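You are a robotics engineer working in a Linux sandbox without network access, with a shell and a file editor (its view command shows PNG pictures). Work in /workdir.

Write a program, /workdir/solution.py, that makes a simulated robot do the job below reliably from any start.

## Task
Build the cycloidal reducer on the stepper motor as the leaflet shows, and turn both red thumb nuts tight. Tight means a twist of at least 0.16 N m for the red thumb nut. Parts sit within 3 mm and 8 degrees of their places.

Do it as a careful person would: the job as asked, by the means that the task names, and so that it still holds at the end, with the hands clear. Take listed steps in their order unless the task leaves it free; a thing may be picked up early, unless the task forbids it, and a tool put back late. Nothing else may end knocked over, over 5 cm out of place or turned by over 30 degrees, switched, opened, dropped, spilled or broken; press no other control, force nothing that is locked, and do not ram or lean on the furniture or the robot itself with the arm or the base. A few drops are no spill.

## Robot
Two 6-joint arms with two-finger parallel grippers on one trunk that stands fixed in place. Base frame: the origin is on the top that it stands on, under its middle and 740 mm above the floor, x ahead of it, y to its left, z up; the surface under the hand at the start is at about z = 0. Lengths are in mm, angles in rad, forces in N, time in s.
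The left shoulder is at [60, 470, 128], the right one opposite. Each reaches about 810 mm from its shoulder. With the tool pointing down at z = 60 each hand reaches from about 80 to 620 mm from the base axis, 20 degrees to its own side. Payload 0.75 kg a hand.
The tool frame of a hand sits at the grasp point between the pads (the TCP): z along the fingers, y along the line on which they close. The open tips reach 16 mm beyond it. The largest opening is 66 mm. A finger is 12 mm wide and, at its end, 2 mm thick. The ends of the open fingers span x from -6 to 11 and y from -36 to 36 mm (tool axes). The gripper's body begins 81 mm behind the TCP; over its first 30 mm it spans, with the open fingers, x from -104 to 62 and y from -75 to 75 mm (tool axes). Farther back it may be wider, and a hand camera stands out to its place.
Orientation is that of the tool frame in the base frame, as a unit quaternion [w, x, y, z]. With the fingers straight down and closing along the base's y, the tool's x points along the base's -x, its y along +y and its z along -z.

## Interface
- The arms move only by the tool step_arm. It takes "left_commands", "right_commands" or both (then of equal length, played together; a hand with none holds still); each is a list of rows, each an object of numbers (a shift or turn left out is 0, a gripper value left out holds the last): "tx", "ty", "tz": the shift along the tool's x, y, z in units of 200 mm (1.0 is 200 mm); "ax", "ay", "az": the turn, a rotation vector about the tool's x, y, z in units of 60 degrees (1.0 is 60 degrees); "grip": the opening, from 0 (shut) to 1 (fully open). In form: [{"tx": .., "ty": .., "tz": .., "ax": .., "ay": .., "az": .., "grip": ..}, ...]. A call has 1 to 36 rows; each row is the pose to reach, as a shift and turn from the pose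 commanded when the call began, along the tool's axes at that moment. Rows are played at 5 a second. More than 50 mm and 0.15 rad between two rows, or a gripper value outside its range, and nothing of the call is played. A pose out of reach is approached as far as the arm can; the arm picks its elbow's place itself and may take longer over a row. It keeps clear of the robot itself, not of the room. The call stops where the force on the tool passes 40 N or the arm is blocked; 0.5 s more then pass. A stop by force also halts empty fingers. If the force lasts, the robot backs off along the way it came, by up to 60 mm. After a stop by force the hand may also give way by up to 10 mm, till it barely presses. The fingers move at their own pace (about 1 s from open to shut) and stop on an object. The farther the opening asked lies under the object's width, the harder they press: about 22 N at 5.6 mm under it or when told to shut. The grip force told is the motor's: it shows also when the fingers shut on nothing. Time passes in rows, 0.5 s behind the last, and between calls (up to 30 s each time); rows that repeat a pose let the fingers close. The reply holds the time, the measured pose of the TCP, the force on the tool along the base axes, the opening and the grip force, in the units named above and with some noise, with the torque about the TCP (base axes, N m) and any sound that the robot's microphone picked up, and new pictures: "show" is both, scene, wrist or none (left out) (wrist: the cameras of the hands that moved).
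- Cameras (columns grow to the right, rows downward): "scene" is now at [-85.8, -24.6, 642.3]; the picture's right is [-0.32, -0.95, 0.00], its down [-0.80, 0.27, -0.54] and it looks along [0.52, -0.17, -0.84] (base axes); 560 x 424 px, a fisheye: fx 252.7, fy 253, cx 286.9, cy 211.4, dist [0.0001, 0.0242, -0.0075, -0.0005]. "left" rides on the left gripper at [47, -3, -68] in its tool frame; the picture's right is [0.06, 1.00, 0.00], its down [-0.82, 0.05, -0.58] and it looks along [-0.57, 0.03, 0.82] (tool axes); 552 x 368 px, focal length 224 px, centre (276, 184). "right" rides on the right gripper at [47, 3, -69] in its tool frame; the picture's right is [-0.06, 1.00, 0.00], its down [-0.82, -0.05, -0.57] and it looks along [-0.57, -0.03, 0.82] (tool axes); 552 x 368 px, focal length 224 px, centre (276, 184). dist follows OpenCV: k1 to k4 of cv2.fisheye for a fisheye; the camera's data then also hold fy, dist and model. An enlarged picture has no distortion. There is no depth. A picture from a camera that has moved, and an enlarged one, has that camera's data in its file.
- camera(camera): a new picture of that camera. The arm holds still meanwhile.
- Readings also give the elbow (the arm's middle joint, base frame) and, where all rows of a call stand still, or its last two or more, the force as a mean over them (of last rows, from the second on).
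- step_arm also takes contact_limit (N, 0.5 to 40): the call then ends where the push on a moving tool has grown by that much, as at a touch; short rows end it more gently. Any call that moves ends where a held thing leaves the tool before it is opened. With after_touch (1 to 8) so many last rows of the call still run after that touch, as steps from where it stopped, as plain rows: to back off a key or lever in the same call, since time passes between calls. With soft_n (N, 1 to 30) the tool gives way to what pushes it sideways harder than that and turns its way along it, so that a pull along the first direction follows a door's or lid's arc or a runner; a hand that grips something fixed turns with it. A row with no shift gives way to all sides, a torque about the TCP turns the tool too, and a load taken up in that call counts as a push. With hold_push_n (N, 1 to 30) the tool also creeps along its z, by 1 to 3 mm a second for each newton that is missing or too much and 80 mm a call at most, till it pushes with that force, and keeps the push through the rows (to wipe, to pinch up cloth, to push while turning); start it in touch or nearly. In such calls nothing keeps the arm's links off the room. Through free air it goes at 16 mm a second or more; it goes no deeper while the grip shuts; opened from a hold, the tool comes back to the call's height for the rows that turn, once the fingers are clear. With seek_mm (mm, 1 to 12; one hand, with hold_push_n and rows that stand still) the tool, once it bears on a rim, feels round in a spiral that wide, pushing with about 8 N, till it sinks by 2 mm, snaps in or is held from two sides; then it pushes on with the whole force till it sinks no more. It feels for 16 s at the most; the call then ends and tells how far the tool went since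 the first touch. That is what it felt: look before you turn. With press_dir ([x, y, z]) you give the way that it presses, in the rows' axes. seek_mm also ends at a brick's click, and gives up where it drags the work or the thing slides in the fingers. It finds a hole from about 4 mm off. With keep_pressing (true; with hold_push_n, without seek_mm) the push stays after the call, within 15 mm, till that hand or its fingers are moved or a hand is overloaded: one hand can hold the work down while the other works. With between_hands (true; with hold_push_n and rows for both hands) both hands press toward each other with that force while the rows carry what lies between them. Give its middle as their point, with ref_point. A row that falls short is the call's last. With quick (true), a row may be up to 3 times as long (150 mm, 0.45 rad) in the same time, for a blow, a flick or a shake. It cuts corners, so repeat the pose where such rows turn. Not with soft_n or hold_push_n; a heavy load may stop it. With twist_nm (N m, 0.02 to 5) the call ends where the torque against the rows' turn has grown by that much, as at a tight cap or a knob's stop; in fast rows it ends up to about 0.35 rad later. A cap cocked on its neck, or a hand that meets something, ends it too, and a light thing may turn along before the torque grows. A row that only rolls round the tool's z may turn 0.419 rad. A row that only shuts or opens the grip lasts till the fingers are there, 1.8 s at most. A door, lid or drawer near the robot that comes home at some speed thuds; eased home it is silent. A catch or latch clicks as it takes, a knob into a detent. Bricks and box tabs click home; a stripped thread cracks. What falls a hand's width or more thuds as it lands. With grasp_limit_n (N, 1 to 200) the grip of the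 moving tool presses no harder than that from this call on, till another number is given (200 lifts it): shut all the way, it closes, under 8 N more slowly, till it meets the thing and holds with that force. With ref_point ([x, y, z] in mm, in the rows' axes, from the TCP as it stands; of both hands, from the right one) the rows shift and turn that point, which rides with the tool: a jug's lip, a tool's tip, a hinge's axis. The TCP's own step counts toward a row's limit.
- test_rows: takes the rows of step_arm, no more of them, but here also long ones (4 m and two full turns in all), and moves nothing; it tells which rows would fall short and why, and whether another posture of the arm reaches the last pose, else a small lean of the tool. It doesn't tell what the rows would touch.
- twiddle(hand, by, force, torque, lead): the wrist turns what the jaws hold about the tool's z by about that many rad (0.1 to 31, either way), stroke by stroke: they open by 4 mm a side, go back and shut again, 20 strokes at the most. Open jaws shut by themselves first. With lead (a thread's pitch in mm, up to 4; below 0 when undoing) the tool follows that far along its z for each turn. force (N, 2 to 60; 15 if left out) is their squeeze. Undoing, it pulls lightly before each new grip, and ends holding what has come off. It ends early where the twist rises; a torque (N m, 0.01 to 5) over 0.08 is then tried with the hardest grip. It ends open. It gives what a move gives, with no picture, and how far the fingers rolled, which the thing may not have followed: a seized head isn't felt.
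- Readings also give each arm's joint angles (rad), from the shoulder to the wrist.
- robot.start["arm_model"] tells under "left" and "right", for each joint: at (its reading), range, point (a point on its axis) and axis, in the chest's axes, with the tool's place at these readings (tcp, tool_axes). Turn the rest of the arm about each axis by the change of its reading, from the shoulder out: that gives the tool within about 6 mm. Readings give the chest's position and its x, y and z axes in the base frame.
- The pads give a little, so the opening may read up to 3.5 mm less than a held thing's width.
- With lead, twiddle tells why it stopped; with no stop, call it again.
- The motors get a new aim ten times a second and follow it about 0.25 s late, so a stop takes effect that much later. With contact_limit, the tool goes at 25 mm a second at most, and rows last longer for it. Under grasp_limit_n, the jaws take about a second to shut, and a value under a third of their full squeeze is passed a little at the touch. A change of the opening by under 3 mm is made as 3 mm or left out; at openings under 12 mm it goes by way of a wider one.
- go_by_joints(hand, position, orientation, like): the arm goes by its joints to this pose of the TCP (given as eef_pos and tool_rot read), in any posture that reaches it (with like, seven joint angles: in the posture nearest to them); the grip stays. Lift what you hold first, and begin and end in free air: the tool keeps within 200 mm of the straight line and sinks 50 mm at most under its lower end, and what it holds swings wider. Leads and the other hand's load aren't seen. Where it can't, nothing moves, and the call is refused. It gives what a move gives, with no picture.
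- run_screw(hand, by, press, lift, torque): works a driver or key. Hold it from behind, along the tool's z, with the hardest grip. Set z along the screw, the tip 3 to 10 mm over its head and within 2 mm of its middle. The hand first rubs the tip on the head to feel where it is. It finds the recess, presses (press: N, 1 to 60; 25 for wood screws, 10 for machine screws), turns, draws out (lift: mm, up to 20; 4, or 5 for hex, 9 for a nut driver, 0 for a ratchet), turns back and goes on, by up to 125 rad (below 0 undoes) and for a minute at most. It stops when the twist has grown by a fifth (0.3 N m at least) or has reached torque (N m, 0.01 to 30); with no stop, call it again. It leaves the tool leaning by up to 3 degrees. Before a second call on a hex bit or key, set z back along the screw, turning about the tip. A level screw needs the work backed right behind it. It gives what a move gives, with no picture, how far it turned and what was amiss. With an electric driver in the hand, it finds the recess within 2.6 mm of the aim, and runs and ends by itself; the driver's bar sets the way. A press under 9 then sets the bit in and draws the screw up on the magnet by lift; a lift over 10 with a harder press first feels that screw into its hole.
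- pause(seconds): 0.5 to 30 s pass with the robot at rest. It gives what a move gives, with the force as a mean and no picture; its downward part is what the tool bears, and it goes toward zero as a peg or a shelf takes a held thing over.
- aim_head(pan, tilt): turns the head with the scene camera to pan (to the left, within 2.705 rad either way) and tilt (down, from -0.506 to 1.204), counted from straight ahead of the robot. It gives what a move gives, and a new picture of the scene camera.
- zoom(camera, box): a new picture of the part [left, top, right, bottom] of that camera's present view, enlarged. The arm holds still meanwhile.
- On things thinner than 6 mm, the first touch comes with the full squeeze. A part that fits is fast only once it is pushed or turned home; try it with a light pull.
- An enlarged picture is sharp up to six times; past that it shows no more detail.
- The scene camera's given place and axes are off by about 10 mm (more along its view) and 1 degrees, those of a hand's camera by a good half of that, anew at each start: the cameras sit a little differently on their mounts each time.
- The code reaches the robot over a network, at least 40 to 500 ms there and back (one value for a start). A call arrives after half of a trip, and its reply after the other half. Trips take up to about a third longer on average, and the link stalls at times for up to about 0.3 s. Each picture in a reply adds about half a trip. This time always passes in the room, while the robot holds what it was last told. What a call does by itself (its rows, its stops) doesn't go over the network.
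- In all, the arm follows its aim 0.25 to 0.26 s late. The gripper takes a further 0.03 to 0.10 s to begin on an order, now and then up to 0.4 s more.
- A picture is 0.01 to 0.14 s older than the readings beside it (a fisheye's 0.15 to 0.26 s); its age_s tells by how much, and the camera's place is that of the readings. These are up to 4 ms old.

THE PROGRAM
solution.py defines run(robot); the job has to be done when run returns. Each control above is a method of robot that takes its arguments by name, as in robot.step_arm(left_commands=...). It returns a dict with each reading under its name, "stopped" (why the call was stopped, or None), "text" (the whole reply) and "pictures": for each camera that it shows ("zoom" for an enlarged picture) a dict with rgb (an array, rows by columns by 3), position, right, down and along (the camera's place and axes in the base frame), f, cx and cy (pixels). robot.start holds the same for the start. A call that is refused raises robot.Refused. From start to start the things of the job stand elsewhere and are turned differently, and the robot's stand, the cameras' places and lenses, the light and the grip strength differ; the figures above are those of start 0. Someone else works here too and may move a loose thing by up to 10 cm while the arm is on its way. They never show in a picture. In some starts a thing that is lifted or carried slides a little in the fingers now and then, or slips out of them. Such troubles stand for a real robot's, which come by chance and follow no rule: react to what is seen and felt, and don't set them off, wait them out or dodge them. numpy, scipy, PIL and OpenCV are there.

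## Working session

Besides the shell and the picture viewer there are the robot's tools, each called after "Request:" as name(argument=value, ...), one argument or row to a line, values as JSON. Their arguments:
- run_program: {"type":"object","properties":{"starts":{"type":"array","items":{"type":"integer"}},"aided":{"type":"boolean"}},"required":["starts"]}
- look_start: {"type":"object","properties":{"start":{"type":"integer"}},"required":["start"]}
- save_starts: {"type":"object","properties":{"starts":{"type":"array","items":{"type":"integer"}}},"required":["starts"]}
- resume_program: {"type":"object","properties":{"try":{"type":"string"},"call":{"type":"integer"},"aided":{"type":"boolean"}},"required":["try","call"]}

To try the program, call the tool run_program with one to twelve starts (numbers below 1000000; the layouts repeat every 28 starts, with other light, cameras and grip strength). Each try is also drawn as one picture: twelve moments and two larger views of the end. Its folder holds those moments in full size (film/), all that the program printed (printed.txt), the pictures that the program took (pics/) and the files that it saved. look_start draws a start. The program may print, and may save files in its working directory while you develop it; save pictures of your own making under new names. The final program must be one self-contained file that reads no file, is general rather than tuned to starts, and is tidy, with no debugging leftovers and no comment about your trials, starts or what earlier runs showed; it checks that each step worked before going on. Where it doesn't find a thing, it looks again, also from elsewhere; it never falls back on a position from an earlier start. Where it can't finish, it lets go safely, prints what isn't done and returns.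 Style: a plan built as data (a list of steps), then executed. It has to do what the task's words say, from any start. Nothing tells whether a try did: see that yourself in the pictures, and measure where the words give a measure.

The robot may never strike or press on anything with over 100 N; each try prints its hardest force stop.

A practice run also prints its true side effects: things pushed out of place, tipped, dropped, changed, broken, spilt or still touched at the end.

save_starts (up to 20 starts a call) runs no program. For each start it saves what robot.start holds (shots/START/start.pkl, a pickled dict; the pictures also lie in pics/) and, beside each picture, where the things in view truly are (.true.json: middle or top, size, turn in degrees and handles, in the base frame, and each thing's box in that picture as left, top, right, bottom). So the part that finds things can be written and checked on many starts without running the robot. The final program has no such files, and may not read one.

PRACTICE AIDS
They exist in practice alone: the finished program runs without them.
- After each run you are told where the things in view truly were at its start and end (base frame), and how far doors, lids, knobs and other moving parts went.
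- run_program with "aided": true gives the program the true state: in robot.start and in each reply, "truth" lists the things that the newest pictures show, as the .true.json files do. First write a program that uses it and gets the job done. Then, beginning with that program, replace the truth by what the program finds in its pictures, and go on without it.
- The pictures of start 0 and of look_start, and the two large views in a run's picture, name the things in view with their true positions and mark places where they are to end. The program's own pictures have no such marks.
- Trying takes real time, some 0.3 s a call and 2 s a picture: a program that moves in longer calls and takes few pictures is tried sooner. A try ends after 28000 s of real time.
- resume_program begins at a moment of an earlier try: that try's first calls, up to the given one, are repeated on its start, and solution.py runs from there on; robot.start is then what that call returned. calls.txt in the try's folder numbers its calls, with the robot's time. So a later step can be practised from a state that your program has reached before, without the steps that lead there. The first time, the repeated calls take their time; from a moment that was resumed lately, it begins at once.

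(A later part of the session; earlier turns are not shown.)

```bash
cd /workdir && cat src/g_job.py
```

```text
# ---------------------------------------------------------------- the job

MOST_ACTIONS, MOST_TROUBLES = 70, 7         # in all; in a row
TILTS = (0, 0.15, 0.3, 0.45, 1.57, 1.72, 1.87)      # left at the first four a part rights itself; at the others it lies
SHARED_PLACE = (180, 0)                     # on the table, where both hands reach


class Job:
    """Carries out the steps of the plan with both hands."""

    def __init__(self, robot):
        self.robot, self.bench = robot, Bench()
        self.hands = [Hand(robot, side, self.bench) for side in ("left", "right")]
        self.head_error, self.troubles = None, 0

    def take_turn(self, hand):
        """Clears the way for one hand."""
        for other in self.hands:
            if other is not hand:
                other.park()

    def tile(self, view, centre, half):
        """An enlarged picture from the head of a square of the table; view is the head's present picture."""
        box = view.box(centre + grid((-half, half), (-half, half), [0]))
        tile = View(self.robot.zoom(camera="scene", box=box)["pictures"]["zoom"])
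        tile.pose = view.pose @ inv(view.given) @ tile.given
        return tile

    def find_motor(self, view):
        """Finds the motor from the head, and corrects the head camera's pose by it; tells whether it was there."""
        camera, guess = inv(view.pose), pose((300, 0, PLATE_HEIGHT))
        shifts = grid(span(130, 3), span(180, 3), [0])
        guess = pose(shifts[view.scan(MOTOR, camera @ guess, shifts @ camera[:3, :3].T, blur=1.0).argmax()]) @ guess
        tile = self.tile(view, guess[:3, 3] * (1, 1, 0), 130)
        fit = tile.search(MOTOR, inv(tile.pose) @ guess, far=(12, 12, 25), turns=span(0.2, 0.1),
                          spread=(10, 10, 10, 0.02, 0.02, 0.1))
        note('scene motor %.2f' % fit.share)
        if fit.share > 0.6:
            seen = tile.pose @ fit.T
            self.bench.motor = pose((*seen[:2, 3], PLATE_HEIGHT), (0, 0, heading(seen)))
            self.head_error = self.bench.motor @ inv(seen)
            view.pose = self.head_error @ view.given
        return fit.share > 0.6

    def lost(self, step):
        return self.bench.sheet is None

    def get_bearings(self, step):
        """Takes the hands out of the head's sight, finds the motor and the leaflet, and lists the parts."""
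        for hand in self.hands:
            hand.jump(hand.posture(hand.rest)[0])
        for pan, tilt in ((0.0, 1.05), (0.2, 0.95), (-0.2, 1.15)):
            view = View(self.robot.aim_head(pan=pan, tilt=tilt)["pictures"]["scene"])
            if self.find_motor(view):
                self.bench.find_sheet(self.tile(view, (480, 0, 0), 330))
                return self.survey(view)
        raise Trouble("the motor is not in sight")

    def survey(self, view):
        """Lists the parts off the motor anew from the head; those that it does not see are kept while some are missing."""
        bench = self.bench
        tiles = [self.tile(view, (260, y, 0), 230) for y in (170, -190)]
        if bench.border is None:
            bench.find_border(tiles[0])
        known = [part for part in bench.parts if part.stage <= LOOSE]
        bench.forget(*known)
        for tile in tiles:
            bench.notice(tile, 900)
        if COVERS in bench.missing():
            share, T = max(map(bench.find_cover, tiles), key=lambda found: found[0])
            if share > 0.6:
                bench.parts.append(Part(COVERS, standing(T)))
        for part in bench.parts if self.troubles else ():
            if part.stage == LOOSE and not any(old.stage == LOOSE and part.near(old.kind, old.pose[:3, 3]) for old in known):
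                part.stage = DOUBTFUL
        for old in known:
            if old.kind in bench.missing() and not bench.knows(old.kind, old.pose[:3, 3]):
                bench.parts.append(old)
        note('parts', None, ' '.join('%s%s(%d,%d)' % (p.kind.name[:3], '?' * (not p.stage), *p.pose[:2, 3]) for p in bench.parts if p.stage <= LOOSE))

    def overlook(self, place):
        """Brings the nearer hand over this place, and returns it."""
        hand = self.hands[int(place[1] < 0)]
        self.take_turn(hand)
        hand.overlook(np.array(place))
        return hand

    def muster(self, kind):
        """Looks with the hands at the doubtful parts of this kind, and then everywhere till none is missing."""
        doubtful, (x, y) = self.bench.having(kind, DOUBTFUL), self.bench.motor[:2, 3]
        self.bench.forget(*doubtful)
        for place in ([part.pose[:2, 3] for part in doubtful] * 3 + [(x, y), (x + 90, y + 30), (x + 90, y - 30), (x, y)]
                      + [(px, side * py) for px, py in ((200, 60), (400, 220), (200, 250)) for side in (1, -1)]):
            with suppress(Trouble):
                if kind in self.bench.missing():
                    self.overlook(place).seek(kind)

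    def untaught(self, step):
        return [hand for hand in self.hands if not hand.taught]

    def teach(self, step):
        """Lets one hand learn its errors from its fingertips and from four sights of the motor."""
        hand, motor = self.untaught(step)[0], self.bench.motor[:3, 3] * (1, 1, 0)
        self.take_turn(hand)
        hand.forget()
        outward = unit(motor - hand.shoulder * (1, 1, 0))
        doubts, fingers_seen = [8.0, 10.0, 14.0, 35.0], hand.sight_fingers()
        for turn, height, back in ((0, 215, 0), (1.4, 185, 30), (-1.4, 185, 30), (0, 160, 0),
                                   (0.7, 200, 15), (-0.7, 200, 15), (2.1, 185, 30), (-2.1, 185, 30)):
            hand.travel(downward(motor - back * outward + height * UP, azimuth(outward) + turn))
            fingers_seen = fingers_seen or hand.sight_fingers()
            view = hand.look()
            with suppress(Trouble):
                hand.sight_motor(view, doubts[-1])
                doubts.pop()
                self.bench.notice(view, 200)
            if not doubts:
                break
        hand.taught = fingers_seen and not doubts
        if not hand.taught:
            raise Trouble("the %s hand cannot tell where it is" % hand.side)

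    def grips(self, hand, part, lean=0.0):
        """The yaws at which the hand can take a part, with their merits; repeated trouble shuffles those."""
        kind, body = part.kind, hand_points(part.kind.width + PICK_SLACK)
        for yaw in np.unique(wrap(kind.square(part.pose, np.arange(24) * TURN / 24)).round(4)):
            T = clasp(kind, part.pose, yaw, lean)
            if not (hand.reaches(T) and hand.reaches(raised(T, 45)) and off_table(T)):
                continue
            room, beside = self.bench.room(carry(T, body), part), carry(inv(part.pose) @ T, body)
            if room > 2 and clearance(beside[beside[:, 2] > 0], kind.bulk) > 0:
                sight = np.linspace(carry(part.pose, (0, 0, kind.height)), carry(raised(T, 20), hand.mount()[:3, 3]), 8)
                headroom = self.bench.room(carry(T, body[body[:, 2] < -80]), part)
                yield (min(room, 12) + min(self.bench.room(sight, part), 10) / 2 + min(headroom, 50) / 10 - 25 * abs(lean)
                       - abs(hand.posture(T)[0][5]) + CHANCE.normal(0, 2 * max(self.troubles - 1, 0)), yaw)

    def stance(self, hand, part, grasp, goal, period):
        """The best of the poses like goal in which the hand can leave the part, with its merit."""
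        kind, best = part.kind, (None, None)
        body = hand_points(kind.width + RELEASE_SLACK)
        for turn in np.arange(0, TURN - 0.01, period or TURN / 24):
            T = goal @ spin(turn) @ inv(grasp)
            if not (hand.reaches(pose(6 * unit((T[:3, 3] - hand.shoulder) * (1, 1, 0))) @ raised(T, 50)) and hand.reaches(T)):
                continue
            room = self.bench.room(carry(T, body[body[:, 2] < TIP_REACH - 2]), part)
            if goal[2, 3] < PLATE_HEIGHT / 2:
                room = min(room, self.bench.room(carry(goal @ spin(turn), kind.points), part) - 10)
            aside = np.linalg.norm((carry(T, hand.mount()[:3, 3]) - self.bench.motor[:3, 3])[:2])
            merit = min(room, 6) - aside / 15 - max(0, abs(hand.posture(T)[0][5]) - 2.2) * 8
            if kind is NUTS:
                merit -= 3 * max(hand.posture(T)[0][5] + 1, 0)
            if room > 1.5 and (best[0] is None or merit > best[0]):
                best = (merit, goal @ spin(turn))
        return best

    def deliveries(self, parts, goals):
        """The ways to bring one of these parts straight to the motor: merit, hand, part, yaw and goal.

        What only one hand can reach has more merit.
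        """
        def alone(hand, T):
            return not any(other.reaches(raised(clasp(kind, T, 0), 45)) for other in self.hands if other is not hand)

        kind = parts[0].kind
        for hand in self.hands:
            ends = None
            for part in parts:
                for merit, yaw in self.grips(hand, part):
                    if kind.period or ends is None:
                        grasp = inv(clasp(kind, part.pose, yaw)) @ part.pose
                        ends = [(self.stance(hand, part, grasp, goal, kind.period)[0], goal) for goal in goals]
                        ends = [(worth + 8 * alone(hand, goal), goal) for worth, goal in ends if worth is not None]
                    for worth, goal in ends:
                        yield merit + worth + 12 * alone(hand, part.pose), hand, part, yaw, goal

    def free_spots(self, part):
        """Places on the table with room for the part, the roomy ones between the arms first."""
        places = grid(np.arange(120, 400, 12), span(276, 12), [0])
        rooms = np.array([self.bench.room(place[None], part) for place in places]) - part.kind.radius
        merits = (np.minimum(rooms, 40) - abs(places[:, 1]) / 10 - places[:, 0] / 30
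                  - np.maximum(190 - np.hypot(*places[:, :2].T), 0) / 3)
        return [pose(places[index]) for index in np.argsort(-merits) if rooms[index] > 12]

    def berths(self, hand, part, grasp, spots, tilt):
        """The poses in which the hand can leave a part on these spots, tipped by tilt so that the hand leans less.

        A part that lies is laid across the table, where a leaning hand has most room to take it again.
        """
        tip = part.kind.resting(pose(turn=tilt * unit(np.cross(UP, grasp[2, :3]))))
        tip = spin(TURN / 4 - azimuth(tip[:, 2])) @ tip
        for spot in spots if off_table(tip @ inv(grasp)) else ():
            T = self.stance(hand, part, grasp @ inv(tip), spot, np.pi * (tilt > 1))[1]
            if T is not None:
                yield T @ tip

    def put_aside(self, hand, wishes=()):
        """Leaves the held part as upright as can be, on the first of these spots that suits or on any free one.

        If it sits too awkwardly for that, it is left as it hangs, with the fingertips just off the table.
        """
        part, spots = hand.part, [*wishes, *self.free_spots(hand.part)]
        poses = list(islice((T for tilt in TILTS for T in self.berths(hand, part, hand.grasp, spots, tilt)), 5))
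        hanging = downward((TIP_REACH + 4) * UP, heading(hand.here()) + np.pi) @ hand.grasp
        hanging = max(hanging, part.kind.resting(hanging), key=lambda T: T[2, 3])
        hand.set_down(poses + [spot @ hanging for spot in spots[:60:6] if hand.reaches(spot @ hanging @ inv(hand.grasp))])

    def shift(self, part, suits, tilt=0.0):
        """Moves a part to a free spot that suits; tells whether there was a way."""
        spots = self.free_spots(part)
        grips = [(merit, hand, yaw, lean) for hand in self.hands for lean in span(0.75, 0.15)
                 for merit, yaw in sorted(self.grips(hand, part, lean))[-2:]]
        for _, hand, yaw, lean in sorted(grips, key=lambda grip: -grip[0]):
            start = part.pose
            for T in self.berths(hand, part, inv(clasp(part.kind, start, yaw, lean)) @ start, spots, tilt):
                part.pose = T
                found, part.pose = suits(part), start
                if found:
                    note('relay', hand, part.kind.name, part.pose[:2, 3], yaw, lean, T[:2, 3], tilt)
                    self.take_turn(hand)
                    hand.pick(part, yaw, lean)
                    self.put_aside(hand, [pose(T[:3, 3] * (1, 1, 0))])
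                    return True
        return False

    def relay(self, parts, goals):
        """Moves one of these parts to where a hand can bring it straight to the motor, or else makes room there."""
        def remoteness(part):
            return np.linalg.norm(part.pose[:2, 3] - SHARED_PLACE)

        others = [part for part in self.bench.parts if part.stage == LOOSE and part not in parts and remoteness(part) < 160]
        if not (any(self.shift(part, lambda moved: any(self.deliveries([moved], goals))) for part in parts)
                or any(self.shift(part, lambda moved: remoteness(moved) > 180) for part in sorted(others, key=remoteness))):
            raise Trouble("no %s can be reached" % parts[0].kind.name)

    def retrieve(self, part, goals):
        """Accepts a fallen part that sits at one of the goals; any other is put on the table, upright or more nearly so."""
        def can_rise(moved):
            return slant(moved.pose) < 1 or any(clasp(moved.kind, moved.pose, yaw, lean)[:, 2] @ moved.pose[:, 2] < 0
                                                for hand in self.hands for lean in (-0.6, 0.6)
                                                for _, yaw in self.grips(hand, moved, lean))

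        period = part.kind.period or 1e-3
        for goal in goals:
            off = inv(goal) @ part.pose
            if np.hypot(*off[:2, 3]) < 5 and off[2, 3] < 6 and slant(off) < 0.25:
                goal = inv(self.bench.motor) @ goal @ spin(period * round(heading(off) / period))
                with suppress(Trouble):
                    return self.accept(self.overlook(part.pose[:2, 3]), part, goal)
        if not any(self.shift(part, can_rise, tilt) for tilt in TILTS):
            raise Trouble("the fallen %s cannot be picked up" % part.kind.name)

    def accept(self, hand, part, goal):
        """Counts a part as fitted once the hand has seen it at pose goal on the motor."""
        lies = hand.confirm(part, goal, 2.2)
        note('radial', hand, '%.2f' % (np.hypot(*lies[:2, 3]) - np.hypot(*goal[:2, 3])))
        part.off = pose((*carry(lies, (0, 0, part.kind.height))[:2], goal[2, 3]), (0, 0, heading(lies))) @ inv(goal)
        part.pose, part.stage = self.bench.motor @ goal, FITTED

    def vacant(self, step):
        """The poses of this step on the motor at which it is not done yet."""
        if self.bench.motor is None:
            return step.places
        taken = [part.pose[:2, 3] for part in self.bench.parts if part.stage >= step.stage and part.kind is step.kind]
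        goals = [self.bench.motor @ place for place in step.places]
        return [goal for goal in goals if all(np.linalg.norm(goal[:2, 3] - place) > 10 for place in taken)]

    def fit(self, step):
        """Brings one part of this step to its place."""
        motor, kind, goals = self.bench.motor, step.kind, self.vacant(step)
        self.muster(kind)
        fallen, parts = self.bench.having(kind, DOUBTFUL), self.bench.having(kind, LOOSE)
        if fallen:
            return self.retrieve(fallen[0], goals)
        if not parts:
            raise Trouble("no %s is to be seen" % kind.name)
        choice = max(self.deliveries(parts, goals), key=lambda option: option[0], default=None)
        if choice is None:
            return self.relay(parts, goals)
        _, hand, part, yaw, goal = choice
        note('choice', hand, kind.name, part.pose[:2, 3], yaw)
        self.take_turn(hand)
        hand.pick(part, yaw, 0.0)
        goal = self.stance(hand, part, hand.grasp, goal, kind.period)[1]
        if goal is None:
            raise Trouble("the %s sits badly in the %s hand" % (kind.name, hand.side))
        goal = inv(motor) @ goal
        offs = {other.kind: other.off for other in self.bench.parts if other.stage > LOOSE}
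        gates = [offs.get(guide, np.eye(4)) @ raised(goal, height - goal[2, 3]) for height, guide in step.gates]
        seen = hand.seat(goal, gates, step.outward)
        if kind is NUTS:
            part.stage = FITTED
            hand.stroke((seen @ goal)[:3, 3], 0)
        hand.release()
        part.pose, part.stage = motor @ goal, DOUBTFUL
        self.accept(hand, part, goal)

    def tighten(self, step):
        """Turns one of the nuts on the studs down to its place, and tight."""
        motor, options = self.bench.motor, []
        for hand in self.hands:
            for goal in self.vacant(step):
                nut = min(self.bench.parts, key=lambda part: np.linalg.norm(part.pose[:3, 3] - goal[:3, 3]))
                T = self.stance(hand, nut, NUT_GRASP, raised(goal, 7), 0)[1]
                if T is not None:
                    options.append((np.linalg.norm(T[:3, 3] - hand.shoulder), hand, nut, inv(motor) @ goal, T))
        if not options:
            raise Trouble("no hand reaches the nut")
        _, hand, nut, goal, T = min(options, key=lambda option: option[0])
        note('choice', hand, 'turn')
        self.take_turn(hand)
        hand.opening = NUTS.width + RELEASE_SLACK
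        for height, far in ((28, 6.0), (12, 5.0)):
            hand.travel(raised(T, height) @ inv(NUT_GRASP))
            seen, lies = hand.inspect(nut, raised(goal, 3.5), far)
        if lies is None or np.linalg.norm(lies[:2, 3] - goal[:2, 3]) > 2:
            nut.stage = DOUBTFUL
            raise Trouble("the nut is not on its stud")
        hand.part = nut
        twist = hand.run_down(carry(seen, (*goal[:2, 3], lies[2, 3])), (seen @ goal)[2, 3])
        note('tight', hand, twist)
        hand.release()
        nut.pose = motor @ goal
        hand.confirm(nut, goal, 1.0)
        if twist < TIGHT:
            raise Trouble("the nut took only %.2f N m" % twist)
        nut.stage = TIGHTENED

    def let_go(self):
        """Empties and parks both hands."""
        for hand in sorted(self.hands, key=lambda hand: hand.here()[2, 3]):
            hand.regain_step()
            if hand.part and hand.part.stage > LOOSE:
                hand.part = None
            elif not hand.holds():
                self.bench.forget(hand.part)
                hand.part = None
            if not hand.part and hand.opening == 0:
                hand.grip(hand.gap + RELEASE_SLACK)
            if hand.here()[2, 3] < 150:
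                hand.glide(raised(hand.here(), min(150 - hand.here()[2, 3], 45)), learn=False)
            if hand.part:
                self.put_aside(hand)
            hand.park()

    def recover(self):
        """Clears the hands away and looks where the parts are now."""
        if self.bench.sheet is not None:
            self.let_go()
            view = View(self.robot.camera(camera="scene")["pictures"]["scene"])
            view.pose = self.head_error @ view.given
            self.survey(view)
            note('world')

    def carry_out(self, plan):
        """Works on the first step that is not done, till all are or there is too much trouble; returns those left."""
        for _ in range(MOST_ACTIONS):
            step = next((step for step in plan if step.left(self, step)), None)
            if step is None or self.troubles == MOST_TROUBLES:
                break
            try:
                if self.troubles:
                    self.recover()
                note('CHECKPOINT', self)
                step.action(self, step)
                self.troubles = 0
            except Exception as trouble:
                note('TROUBLE', None, trouble)
                print("Trouble while trying to %s: %s." % (step.text, trouble))
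                self.troubles += 1
        for _ in range(3 if self.bench.sheet is not None else 0):
            with suppress(Exception):
                self.let_go()
        return [step for step in plan if step.left(self, step)]
```

```bash
cd /workdir && cat src/a_geom.py src/c_vision.py
```

```text
"""Builds the cycloidal reducer on the stepper motor and turns both thumb nuts tight.

The head camera finds the parts.  Everything fine is measured by fitting the parts' edges in the
picture of the working hand, because the arms' own readings are off by millimetres and degrees.
Poses are 4x4 matrices; lengths are in mm, angles in rad.
"""
from collections import namedtuple
from contextlib import suppress
from functools import lru_cache
from itertools import islice

import cv2
import numpy as np
from scipy.spatial import ConvexHull
from scipy.spatial.transform import Rotation

TURN = 2 * np.pi
UP = np.array([0.0, 0.0, 1.0])
CHANCE = np.random.default_rng(0)       # varies an attempt that has to be repeated


class Trouble(Exception):
    """An attempt did not work; another one may."""


# ---------------------------------------------------------------- poses

def rot(vector):
    return cv2.Rodrigues(np.asarray(vector, float))[0]


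def rotvec(matrix):
    return Rotation.from_matrix(matrix[:3, :3]).as_rotvec()


def pose(place=(0, 0, 0), turn=(0, 0, 0)):
    """A pose from a place and a rotation matrix or vector."""
    out = np.eye(4)
    out[:3, :3] = turn if np.ndim(turn) == 2 else rot(turn)
    out[:3, 3] = place
    return out


def vector(T):
    return np.r_[T[:3, 3], rotvec(T)]


def spin(angle):
    return pose(turn=(0, 0, angle))


def raised(T, height):
    return pose((0, 0, height)) @ T


def inv(T):
    return pose(-T[:3, :3].T @ T[:3, 3], T[:3, :3].T)


def carry(T, points):
    return np.asarray(points, float) @ T[:3, :3].T + T[:3, 3]


def unit(v):
    return v / (np.linalg.norm(v, axis=-1, keepdims=True) + 1e-12)


def wrap(angle, period=TURN):
    return (angle + period / 2) % period - period / 2


def azimuth(v):
    return np.arctan2(v[1], v[0])


def heading(T):
    return azimuth(T[:, 0])


def swing(a, b):
    """The shortest rotation that takes direction a to direction b."""
    axis = np.cross(a, b) + (1e-9, 0, 0)
    return rot(unit(axis) * np.arctan2(np.linalg.norm(axis), np.dot(a, b)))


def slant(T):
    return np.arccos(np.clip(T[2, 2], -1, 1))


def standing(T):
    """Pose T set upright on the table."""
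    return pose(T[:3, 3] * (1, 1, 0), (0, 0, heading(T)))


def ring(radius, count):
    angles = np.arange(count) * TURN / count
    return radius * np.c_[np.cos(angles), np.sin(angles)]


def grid(*axes):
    return np.stack(np.meshgrid(*axes, indexing="ij"), -1).reshape(-1, len(axes)).astype(float)


def span(half, step):
    count = int(round(half / step))
    return np.arange(-count, count + 1) * step


def downward(place, yaw):
    """The tool pose with the fingers straight down and the hand camera looking towards yaw."""
    return pose(place, rot((0, 0, yaw)) @ np.diag([-1.0, 1.0, -1.0]))


# ---------------------------------------------------------------- pictures

class View:
    """One picture with its camera."""

    def __init__(self, picture):
        self.picture = picture
        self.rgb = np.asarray(picture["rgb"])
        axes = np.c_[picture["right"], picture["down"], picture["along"]]
        self.given = self.pose = pose(picture["position"], Rotation.from_matrix(axes).as_matrix())
        self.f = picture["f"]
        self.centre = np.array([picture["cx"], picture["cy"]]) - 0.5
        self.size = np.array(self.rgb.shape[1::-1])
        self.tone = self.rgb.astype(np.float32)
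        self.fields, self.colours = {}, None

    def project(self, points):
        """Pixels of points in the camera's frame."""
        flat = points[..., :2] / np.maximum(points[..., 2:], 1e-3)
        if self.picture.get("model") == "fisheye":
            radius = np.linalg.norm(flat, axis=-1, keepdims=True) + 1e-9
            angle = np.arctan(radius)
            flat = flat / radius * angle * np.polyval([*self.picture["dist"][::-1], 1], angle ** 2)
        return flat * self.f + self.centre

    def rays(self, pixels):
        flat = (np.asarray(pixels, float) - self.centre) / self.f
        return np.concatenate([flat, np.ones_like(flat[..., :1])], -1)

    def shows(self, pixels, border=3):
        return ((pixels > border) & (pixels < self.size - 1 - border)).all(-1)

    def box(self, points, aspect=1.0, most=6.0):
        """A box, enlarged at most so many times, round these points of the world."""
        pixels = self.project(carry(inv(self.pose), points)) + 0.5
        half = max(np.ptp(pixels[:, 0]) / aspect, np.ptp(pixels[:, 1]), self.size[1] / most) / 2 * np.array([aspect, 1])
        middle = (pixels.min(0) + pixels.max(0)) / 2
        return np.round(np.r_[np.maximum(middle - half, 0), np.minimum(middle + half, self.size)]).astype(int).tolist()

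    def patches(self, hues, least_colour=0.42, bodies=()):
        """The pixels of each strongly coloured patch whose hue, in degrees, lies in this range.

        What lies within one of the bodies, each given by its corners in the world, is left out.
        """
        if self.colours is None:
            smooth = cv2.GaussianBlur(self.tone, (0, 0), 1.0)
            light = smooth.sum(2)
            self.colours = cv2.split(cv2.cvtColor(smooth / np.median(smooth[light >= np.median(light)], 0), cv2.COLOR_RGB2HSV))
        hue, colour, value = self.colours
        mask = ((hue - hues[0]) % 360 < hues[1] - hues[0]) & (colour > least_colour) & (value > 0.15)
        mask = mask.astype(np.uint8)
        for corners in bodies:
            pixels = np.round(self.project(carry(inv(self.pose), corners)).clip(-9999, 9999)).astype(np.int32)
            cv2.fillConvexPoly(mask, cv2.convexHull(pixels), 0)
        count, labels = cv2.connectedComponents(cv2.morphologyEx(mask, cv2.MORPH_OPEN, np.ones((2, 2))))
        return [np.argwhere(labels == label)[:, ::-1] - 0.5 for label in range(1, count)]

    def ground(self, pixels, height=0.0):
        """Where the lines of sight through these pixels reach this height."""
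        rays = self.rays(pixels) @ self.pose[:3, :3].T
        return self.pose[:3, 3] + rays * (height - self.pose[2, 3]) / np.minimum(rays[..., 2:], -1e-3)

    def field(self, blur):
        """How clearly an edge runs through each pixel, with its doubled angle, as two channels."""
        if blur not in self.fields:
            smooth = cv2.GaussianBlur(self.tone, (0, 0), 1.0)
            gx, gy = cv2.Sobel(smooth, -1, 1, 0) / 8, cv2.Sobel(smooth, -1, 0, 1) / 8
            xx, yy, xy = (gx * gx).sum(2), (gy * gy).sum(2), (gx * gy).sum(2)
            field = np.dstack([xx - yy, 2 * xy]) / (xx + yy + 6 * np.median(xx + yy) + 0.5)[..., None]
            self.fields[blur] = cv2.GaussianBlur(field, (0, 0), blur)
        return self.fields[blur]

    def outline(self, shape, T, blockers=()):
        """The shape's edge points in sight at pose T, with their pixels and their normals in the picture."""
        points, directions = shape.edges(inv(T)[:3, 3])
        seen = np.ones(len(points), bool)
        for body, B, margin in blockers:
            seen &= ~body.hides(carry(inv(B) @ T, points), inv(B)[:3, 3], margin)
        points, directions = points[seen], directions[seen]
        pixels = self.project(carry(T, points))
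        along = unit(self.project(carry(T, points + 0.01 * directions)) - pixels)
        return points, pixels, np.c_[along[:, 1], -along[:, 0]]

    def scan(self, shape, T, shifts, blockers=(), blur=1.5, most=260):
        """How well the picture's edges match the shape at T after each of these shifts."""
        points, _, normals = self.outline(shape, T, blockers)
        every = max(1, len(points) // most)
        points, normals = carry(T, points[::every]), normals[::every]
        doubled = np.c_[normals[:, 0] ** 2 - normals[:, 1] ** 2, 2 * normals[:, 0] * normals[:, 1]].astype(np.float32)
        scores = np.zeros(len(shifts))
        for first in range(0, len(shifts) if len(points) else 0, 4000):
            pixels = self.project(points + shifts[first:first + 4000, None]).astype(np.float32)
            found = cv2.remap(self.field(blur), pixels, None, cv2.INTER_LINEAR)
            scores[first:first + 4000] = (found * doubled).sum(2).mean(1)
        return scores

    def nearest_edges(self, pixels, normals, reach):
        """For each pixel, how far along its normal an edge lies, and how clear that edge is (0 to 1)."""
        steps = np.arange(-reach - 1, reach + 1.01, 0.5)
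        line = pixels[:, None] + steps[:, None] * normals[:, None]
        across = np.c_[-normals[:, 1], normals[:, 0]][:, None]
        profile = np.mean([cv2.remap(self.tone, (line + k * across).astype(np.float32), None, cv2.INTER_LINEAR,
                                     borderMode=cv2.BORDER_REPLICATE) for k in (-1.5, -0.5, 0.5, 1.5)], 0)
        slope, steps = np.linalg.norm(profile[:, 4:] - profile[:, :-4], axis=2), steps[2:-2]
        peak = np.zeros(slope.shape, bool)
        peak[:, 1:-1] = (slope[:, 1:-1] >= slope[:, 2:]) & (slope[:, 1:-1] > slope[:, :-2])
        merit = peak * slope ** 0.7 * np.exp(-0.5 * (steps / (0.6 * reach)) ** 2)
        best, row = np.clip(merit.argmax(1), 1, len(steps) - 2), np.arange(len(pixels))
        before, at, after = slope[row, best - 1], slope[row, best], slope[row, best + 1]
        offset = steps[best] + 0.25 * np.clip((before - after) / np.minimum(before - 2 * at + after, -1e-6), -2, 2)
        return offset, np.clip((at - 4) / 14, 0, 1) * peak[row, best]

    def fit(self, shape, T, blockers=(), spread=(5, 5, 5, 0.1, 0.1, 0.1), reaches=(7, 5, 3.5, 2.5, 2, 2), prior=None):
        """Moves the shape from pose T onto the picture's edges.

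        spread tells how far the pose may be from the prior one, along and about the shape's own axes.
        """
        prior = T if prior is None else prior
        stiffness = np.diag(1 / np.square(spread))
        for reach in reaches:
            points, pixels, normals = self.outline(shape, T, blockers)
            inside = self.shows(pixels)
            if inside.sum() < 12:
                return Fit(T, 0.0, 0, np.diag(np.square(spread)))
            points, pixels, normals = points[inside], pixels[inside], normals[inside]
            offset, clarity = self.nearest_edges(pixels, normals, reach)
            goal = pixels + offset[:, None] * normals
            for _ in range(3):
                seen = carry(T, points)
                miss = ((self.project(seen) - goal) * normals).sum(1)
                pull = np.c_[normals, -(normals * seen[:, :2]).sum(1) / seen[:, 2]] * (self.f / seen[:, 2:]) @ T[:3, :3]
                jacobian = np.c_[pull, np.cross(points, pull)]
                weight = clarity / (1 + (miss / (reach / 4)) ** 2) ** 2 / (reach / 3) ** 2
                away = inv(prior) @ T
                information = jacobian.T @ (jacobian * weight[:, None]) + stiffness
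                step = -np.linalg.solve(information, jacobian.T @ (weight * miss)
                                        + stiffness @ np.r_[away[:3, 3], rotvec(away)])
                T = T @ pose(step[:3], step[3:])
        hits = (np.minimum(clarity * 3, 1) * (abs(miss) < 0.9)).sum()
        return Fit(T, hits / len(points), hits, np.linalg.inv(information))

    def search(self, shape, T, blockers=(), far=(8, 8, 8), turns=(0,), spread=(5, 5, 5, 0.1, 0.1, 0.1), tries=3):
        """The best fit within far of pose T (along the shape's own axes), also turned about its axis."""
        step = max(2.5 * T[2, 3] / self.f, max(far) / 16)
        blur = round(max(1.5, 0.6 * step * self.f / T[2, 3]), 0)
        sight = unit(T[:3, 3])
        axes = swing(UP, sight)
        reach = np.linalg.norm(axes.T @ T[:3, :3] * far, axis=1)
        shifts = grid(span(reach[0], step), span(reach[1], step), span(reach[2], 2.5 * step)) @ axes.T
        shifts = shifts[(np.square(shifts @ T[:3, :3] / (np.array(far) + step)).sum(1)) <= 1]
        starts = []
        for turn in turns:
            scores = self.scan(shape, T @ spin(turn), shifts, blockers, blur)
            for _ in range(tries):
                best = scores.argmax()
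                starts.append((scores[best], pose(shifts[best]) @ T @ spin(turn)))
                scores[np.linalg.norm(shifts - shifts[best], axis=1) < 3.5 * step] = -1
        starts.sort(key=lambda start: -start[0])
        fits = [self.fit(shape, S, blockers, spread) for _, S in starts[:tries]]
        return max(fits, key=Fit.worth)

    def overlap(self, shape, T, patch):
        """Shifts the shape from pose T onto a patch of pixels; returns how well it covers that (0 to 1), and its pose."""
        pixels = self.project(carry(T, shape.corners))
        shift = (patch.min(0) + patch.max(0) - pixels.min(0) - pixels.max(0)) / 2
        hulls = [cv2.convexHull(points.astype(np.float32)) for points in (pixels + shift, patch)]
        common = cv2.intersectConvexConvex(*hulls)[0]
        return common / (sum(map(cv2.contourArea, hulls)) - common), pose((*shift * T[2, 3] / self.f, 0)) @ T

    def rummage(self, shape, starts, blockers, patch):
        """The best fit from those of the rough poses that match best the picture's edges or the shape's patch of colour."""
        def by_edges(T):
            scores = self.scan(shape, T, shifts, blur=round(1 + pixels / 40), most=90)
            return scores.max(), pose(shifts[scores.argmax()]) @ T

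        size = np.linalg.norm(np.ptp(shape.corners, axis=0)[1:])
        shifts = grid(span(0.4, 0.05), span(0.4, 0.05), [0]) * size @ swing(UP, unit(starts[0][:3, 3])).T
        pixels = size * self.f / starts[0][2, 3]
        matches = [map(by_edges, starts), [self.overlap(shape, T, patch) for T in starts if patch is not None]]
        fits = [self.fit(shape, T, blockers, (size / 3,) * 3 + (0.3,) * 3,
                         reaches=(*np.linspace(3 + pixels / coarseness, 4, 5), 3, 2.5, 2, 2))
                for found, coarseness in zip(matches, (12, 40)) for _, T in sorted(found, key=lambda match: -match[0])[:16]]
        return max(fits, key=Fit.worth)


class Fit:
    """A pose in the camera's frame, the share and number of edge points that agree, and its covariance."""

    def __init__(self, T, share, hits, covariance):
        self.T, self.share, self.hits, self.covariance = T, share, hits, covariance

    def worth(self):
        return self.hits * self.share
```

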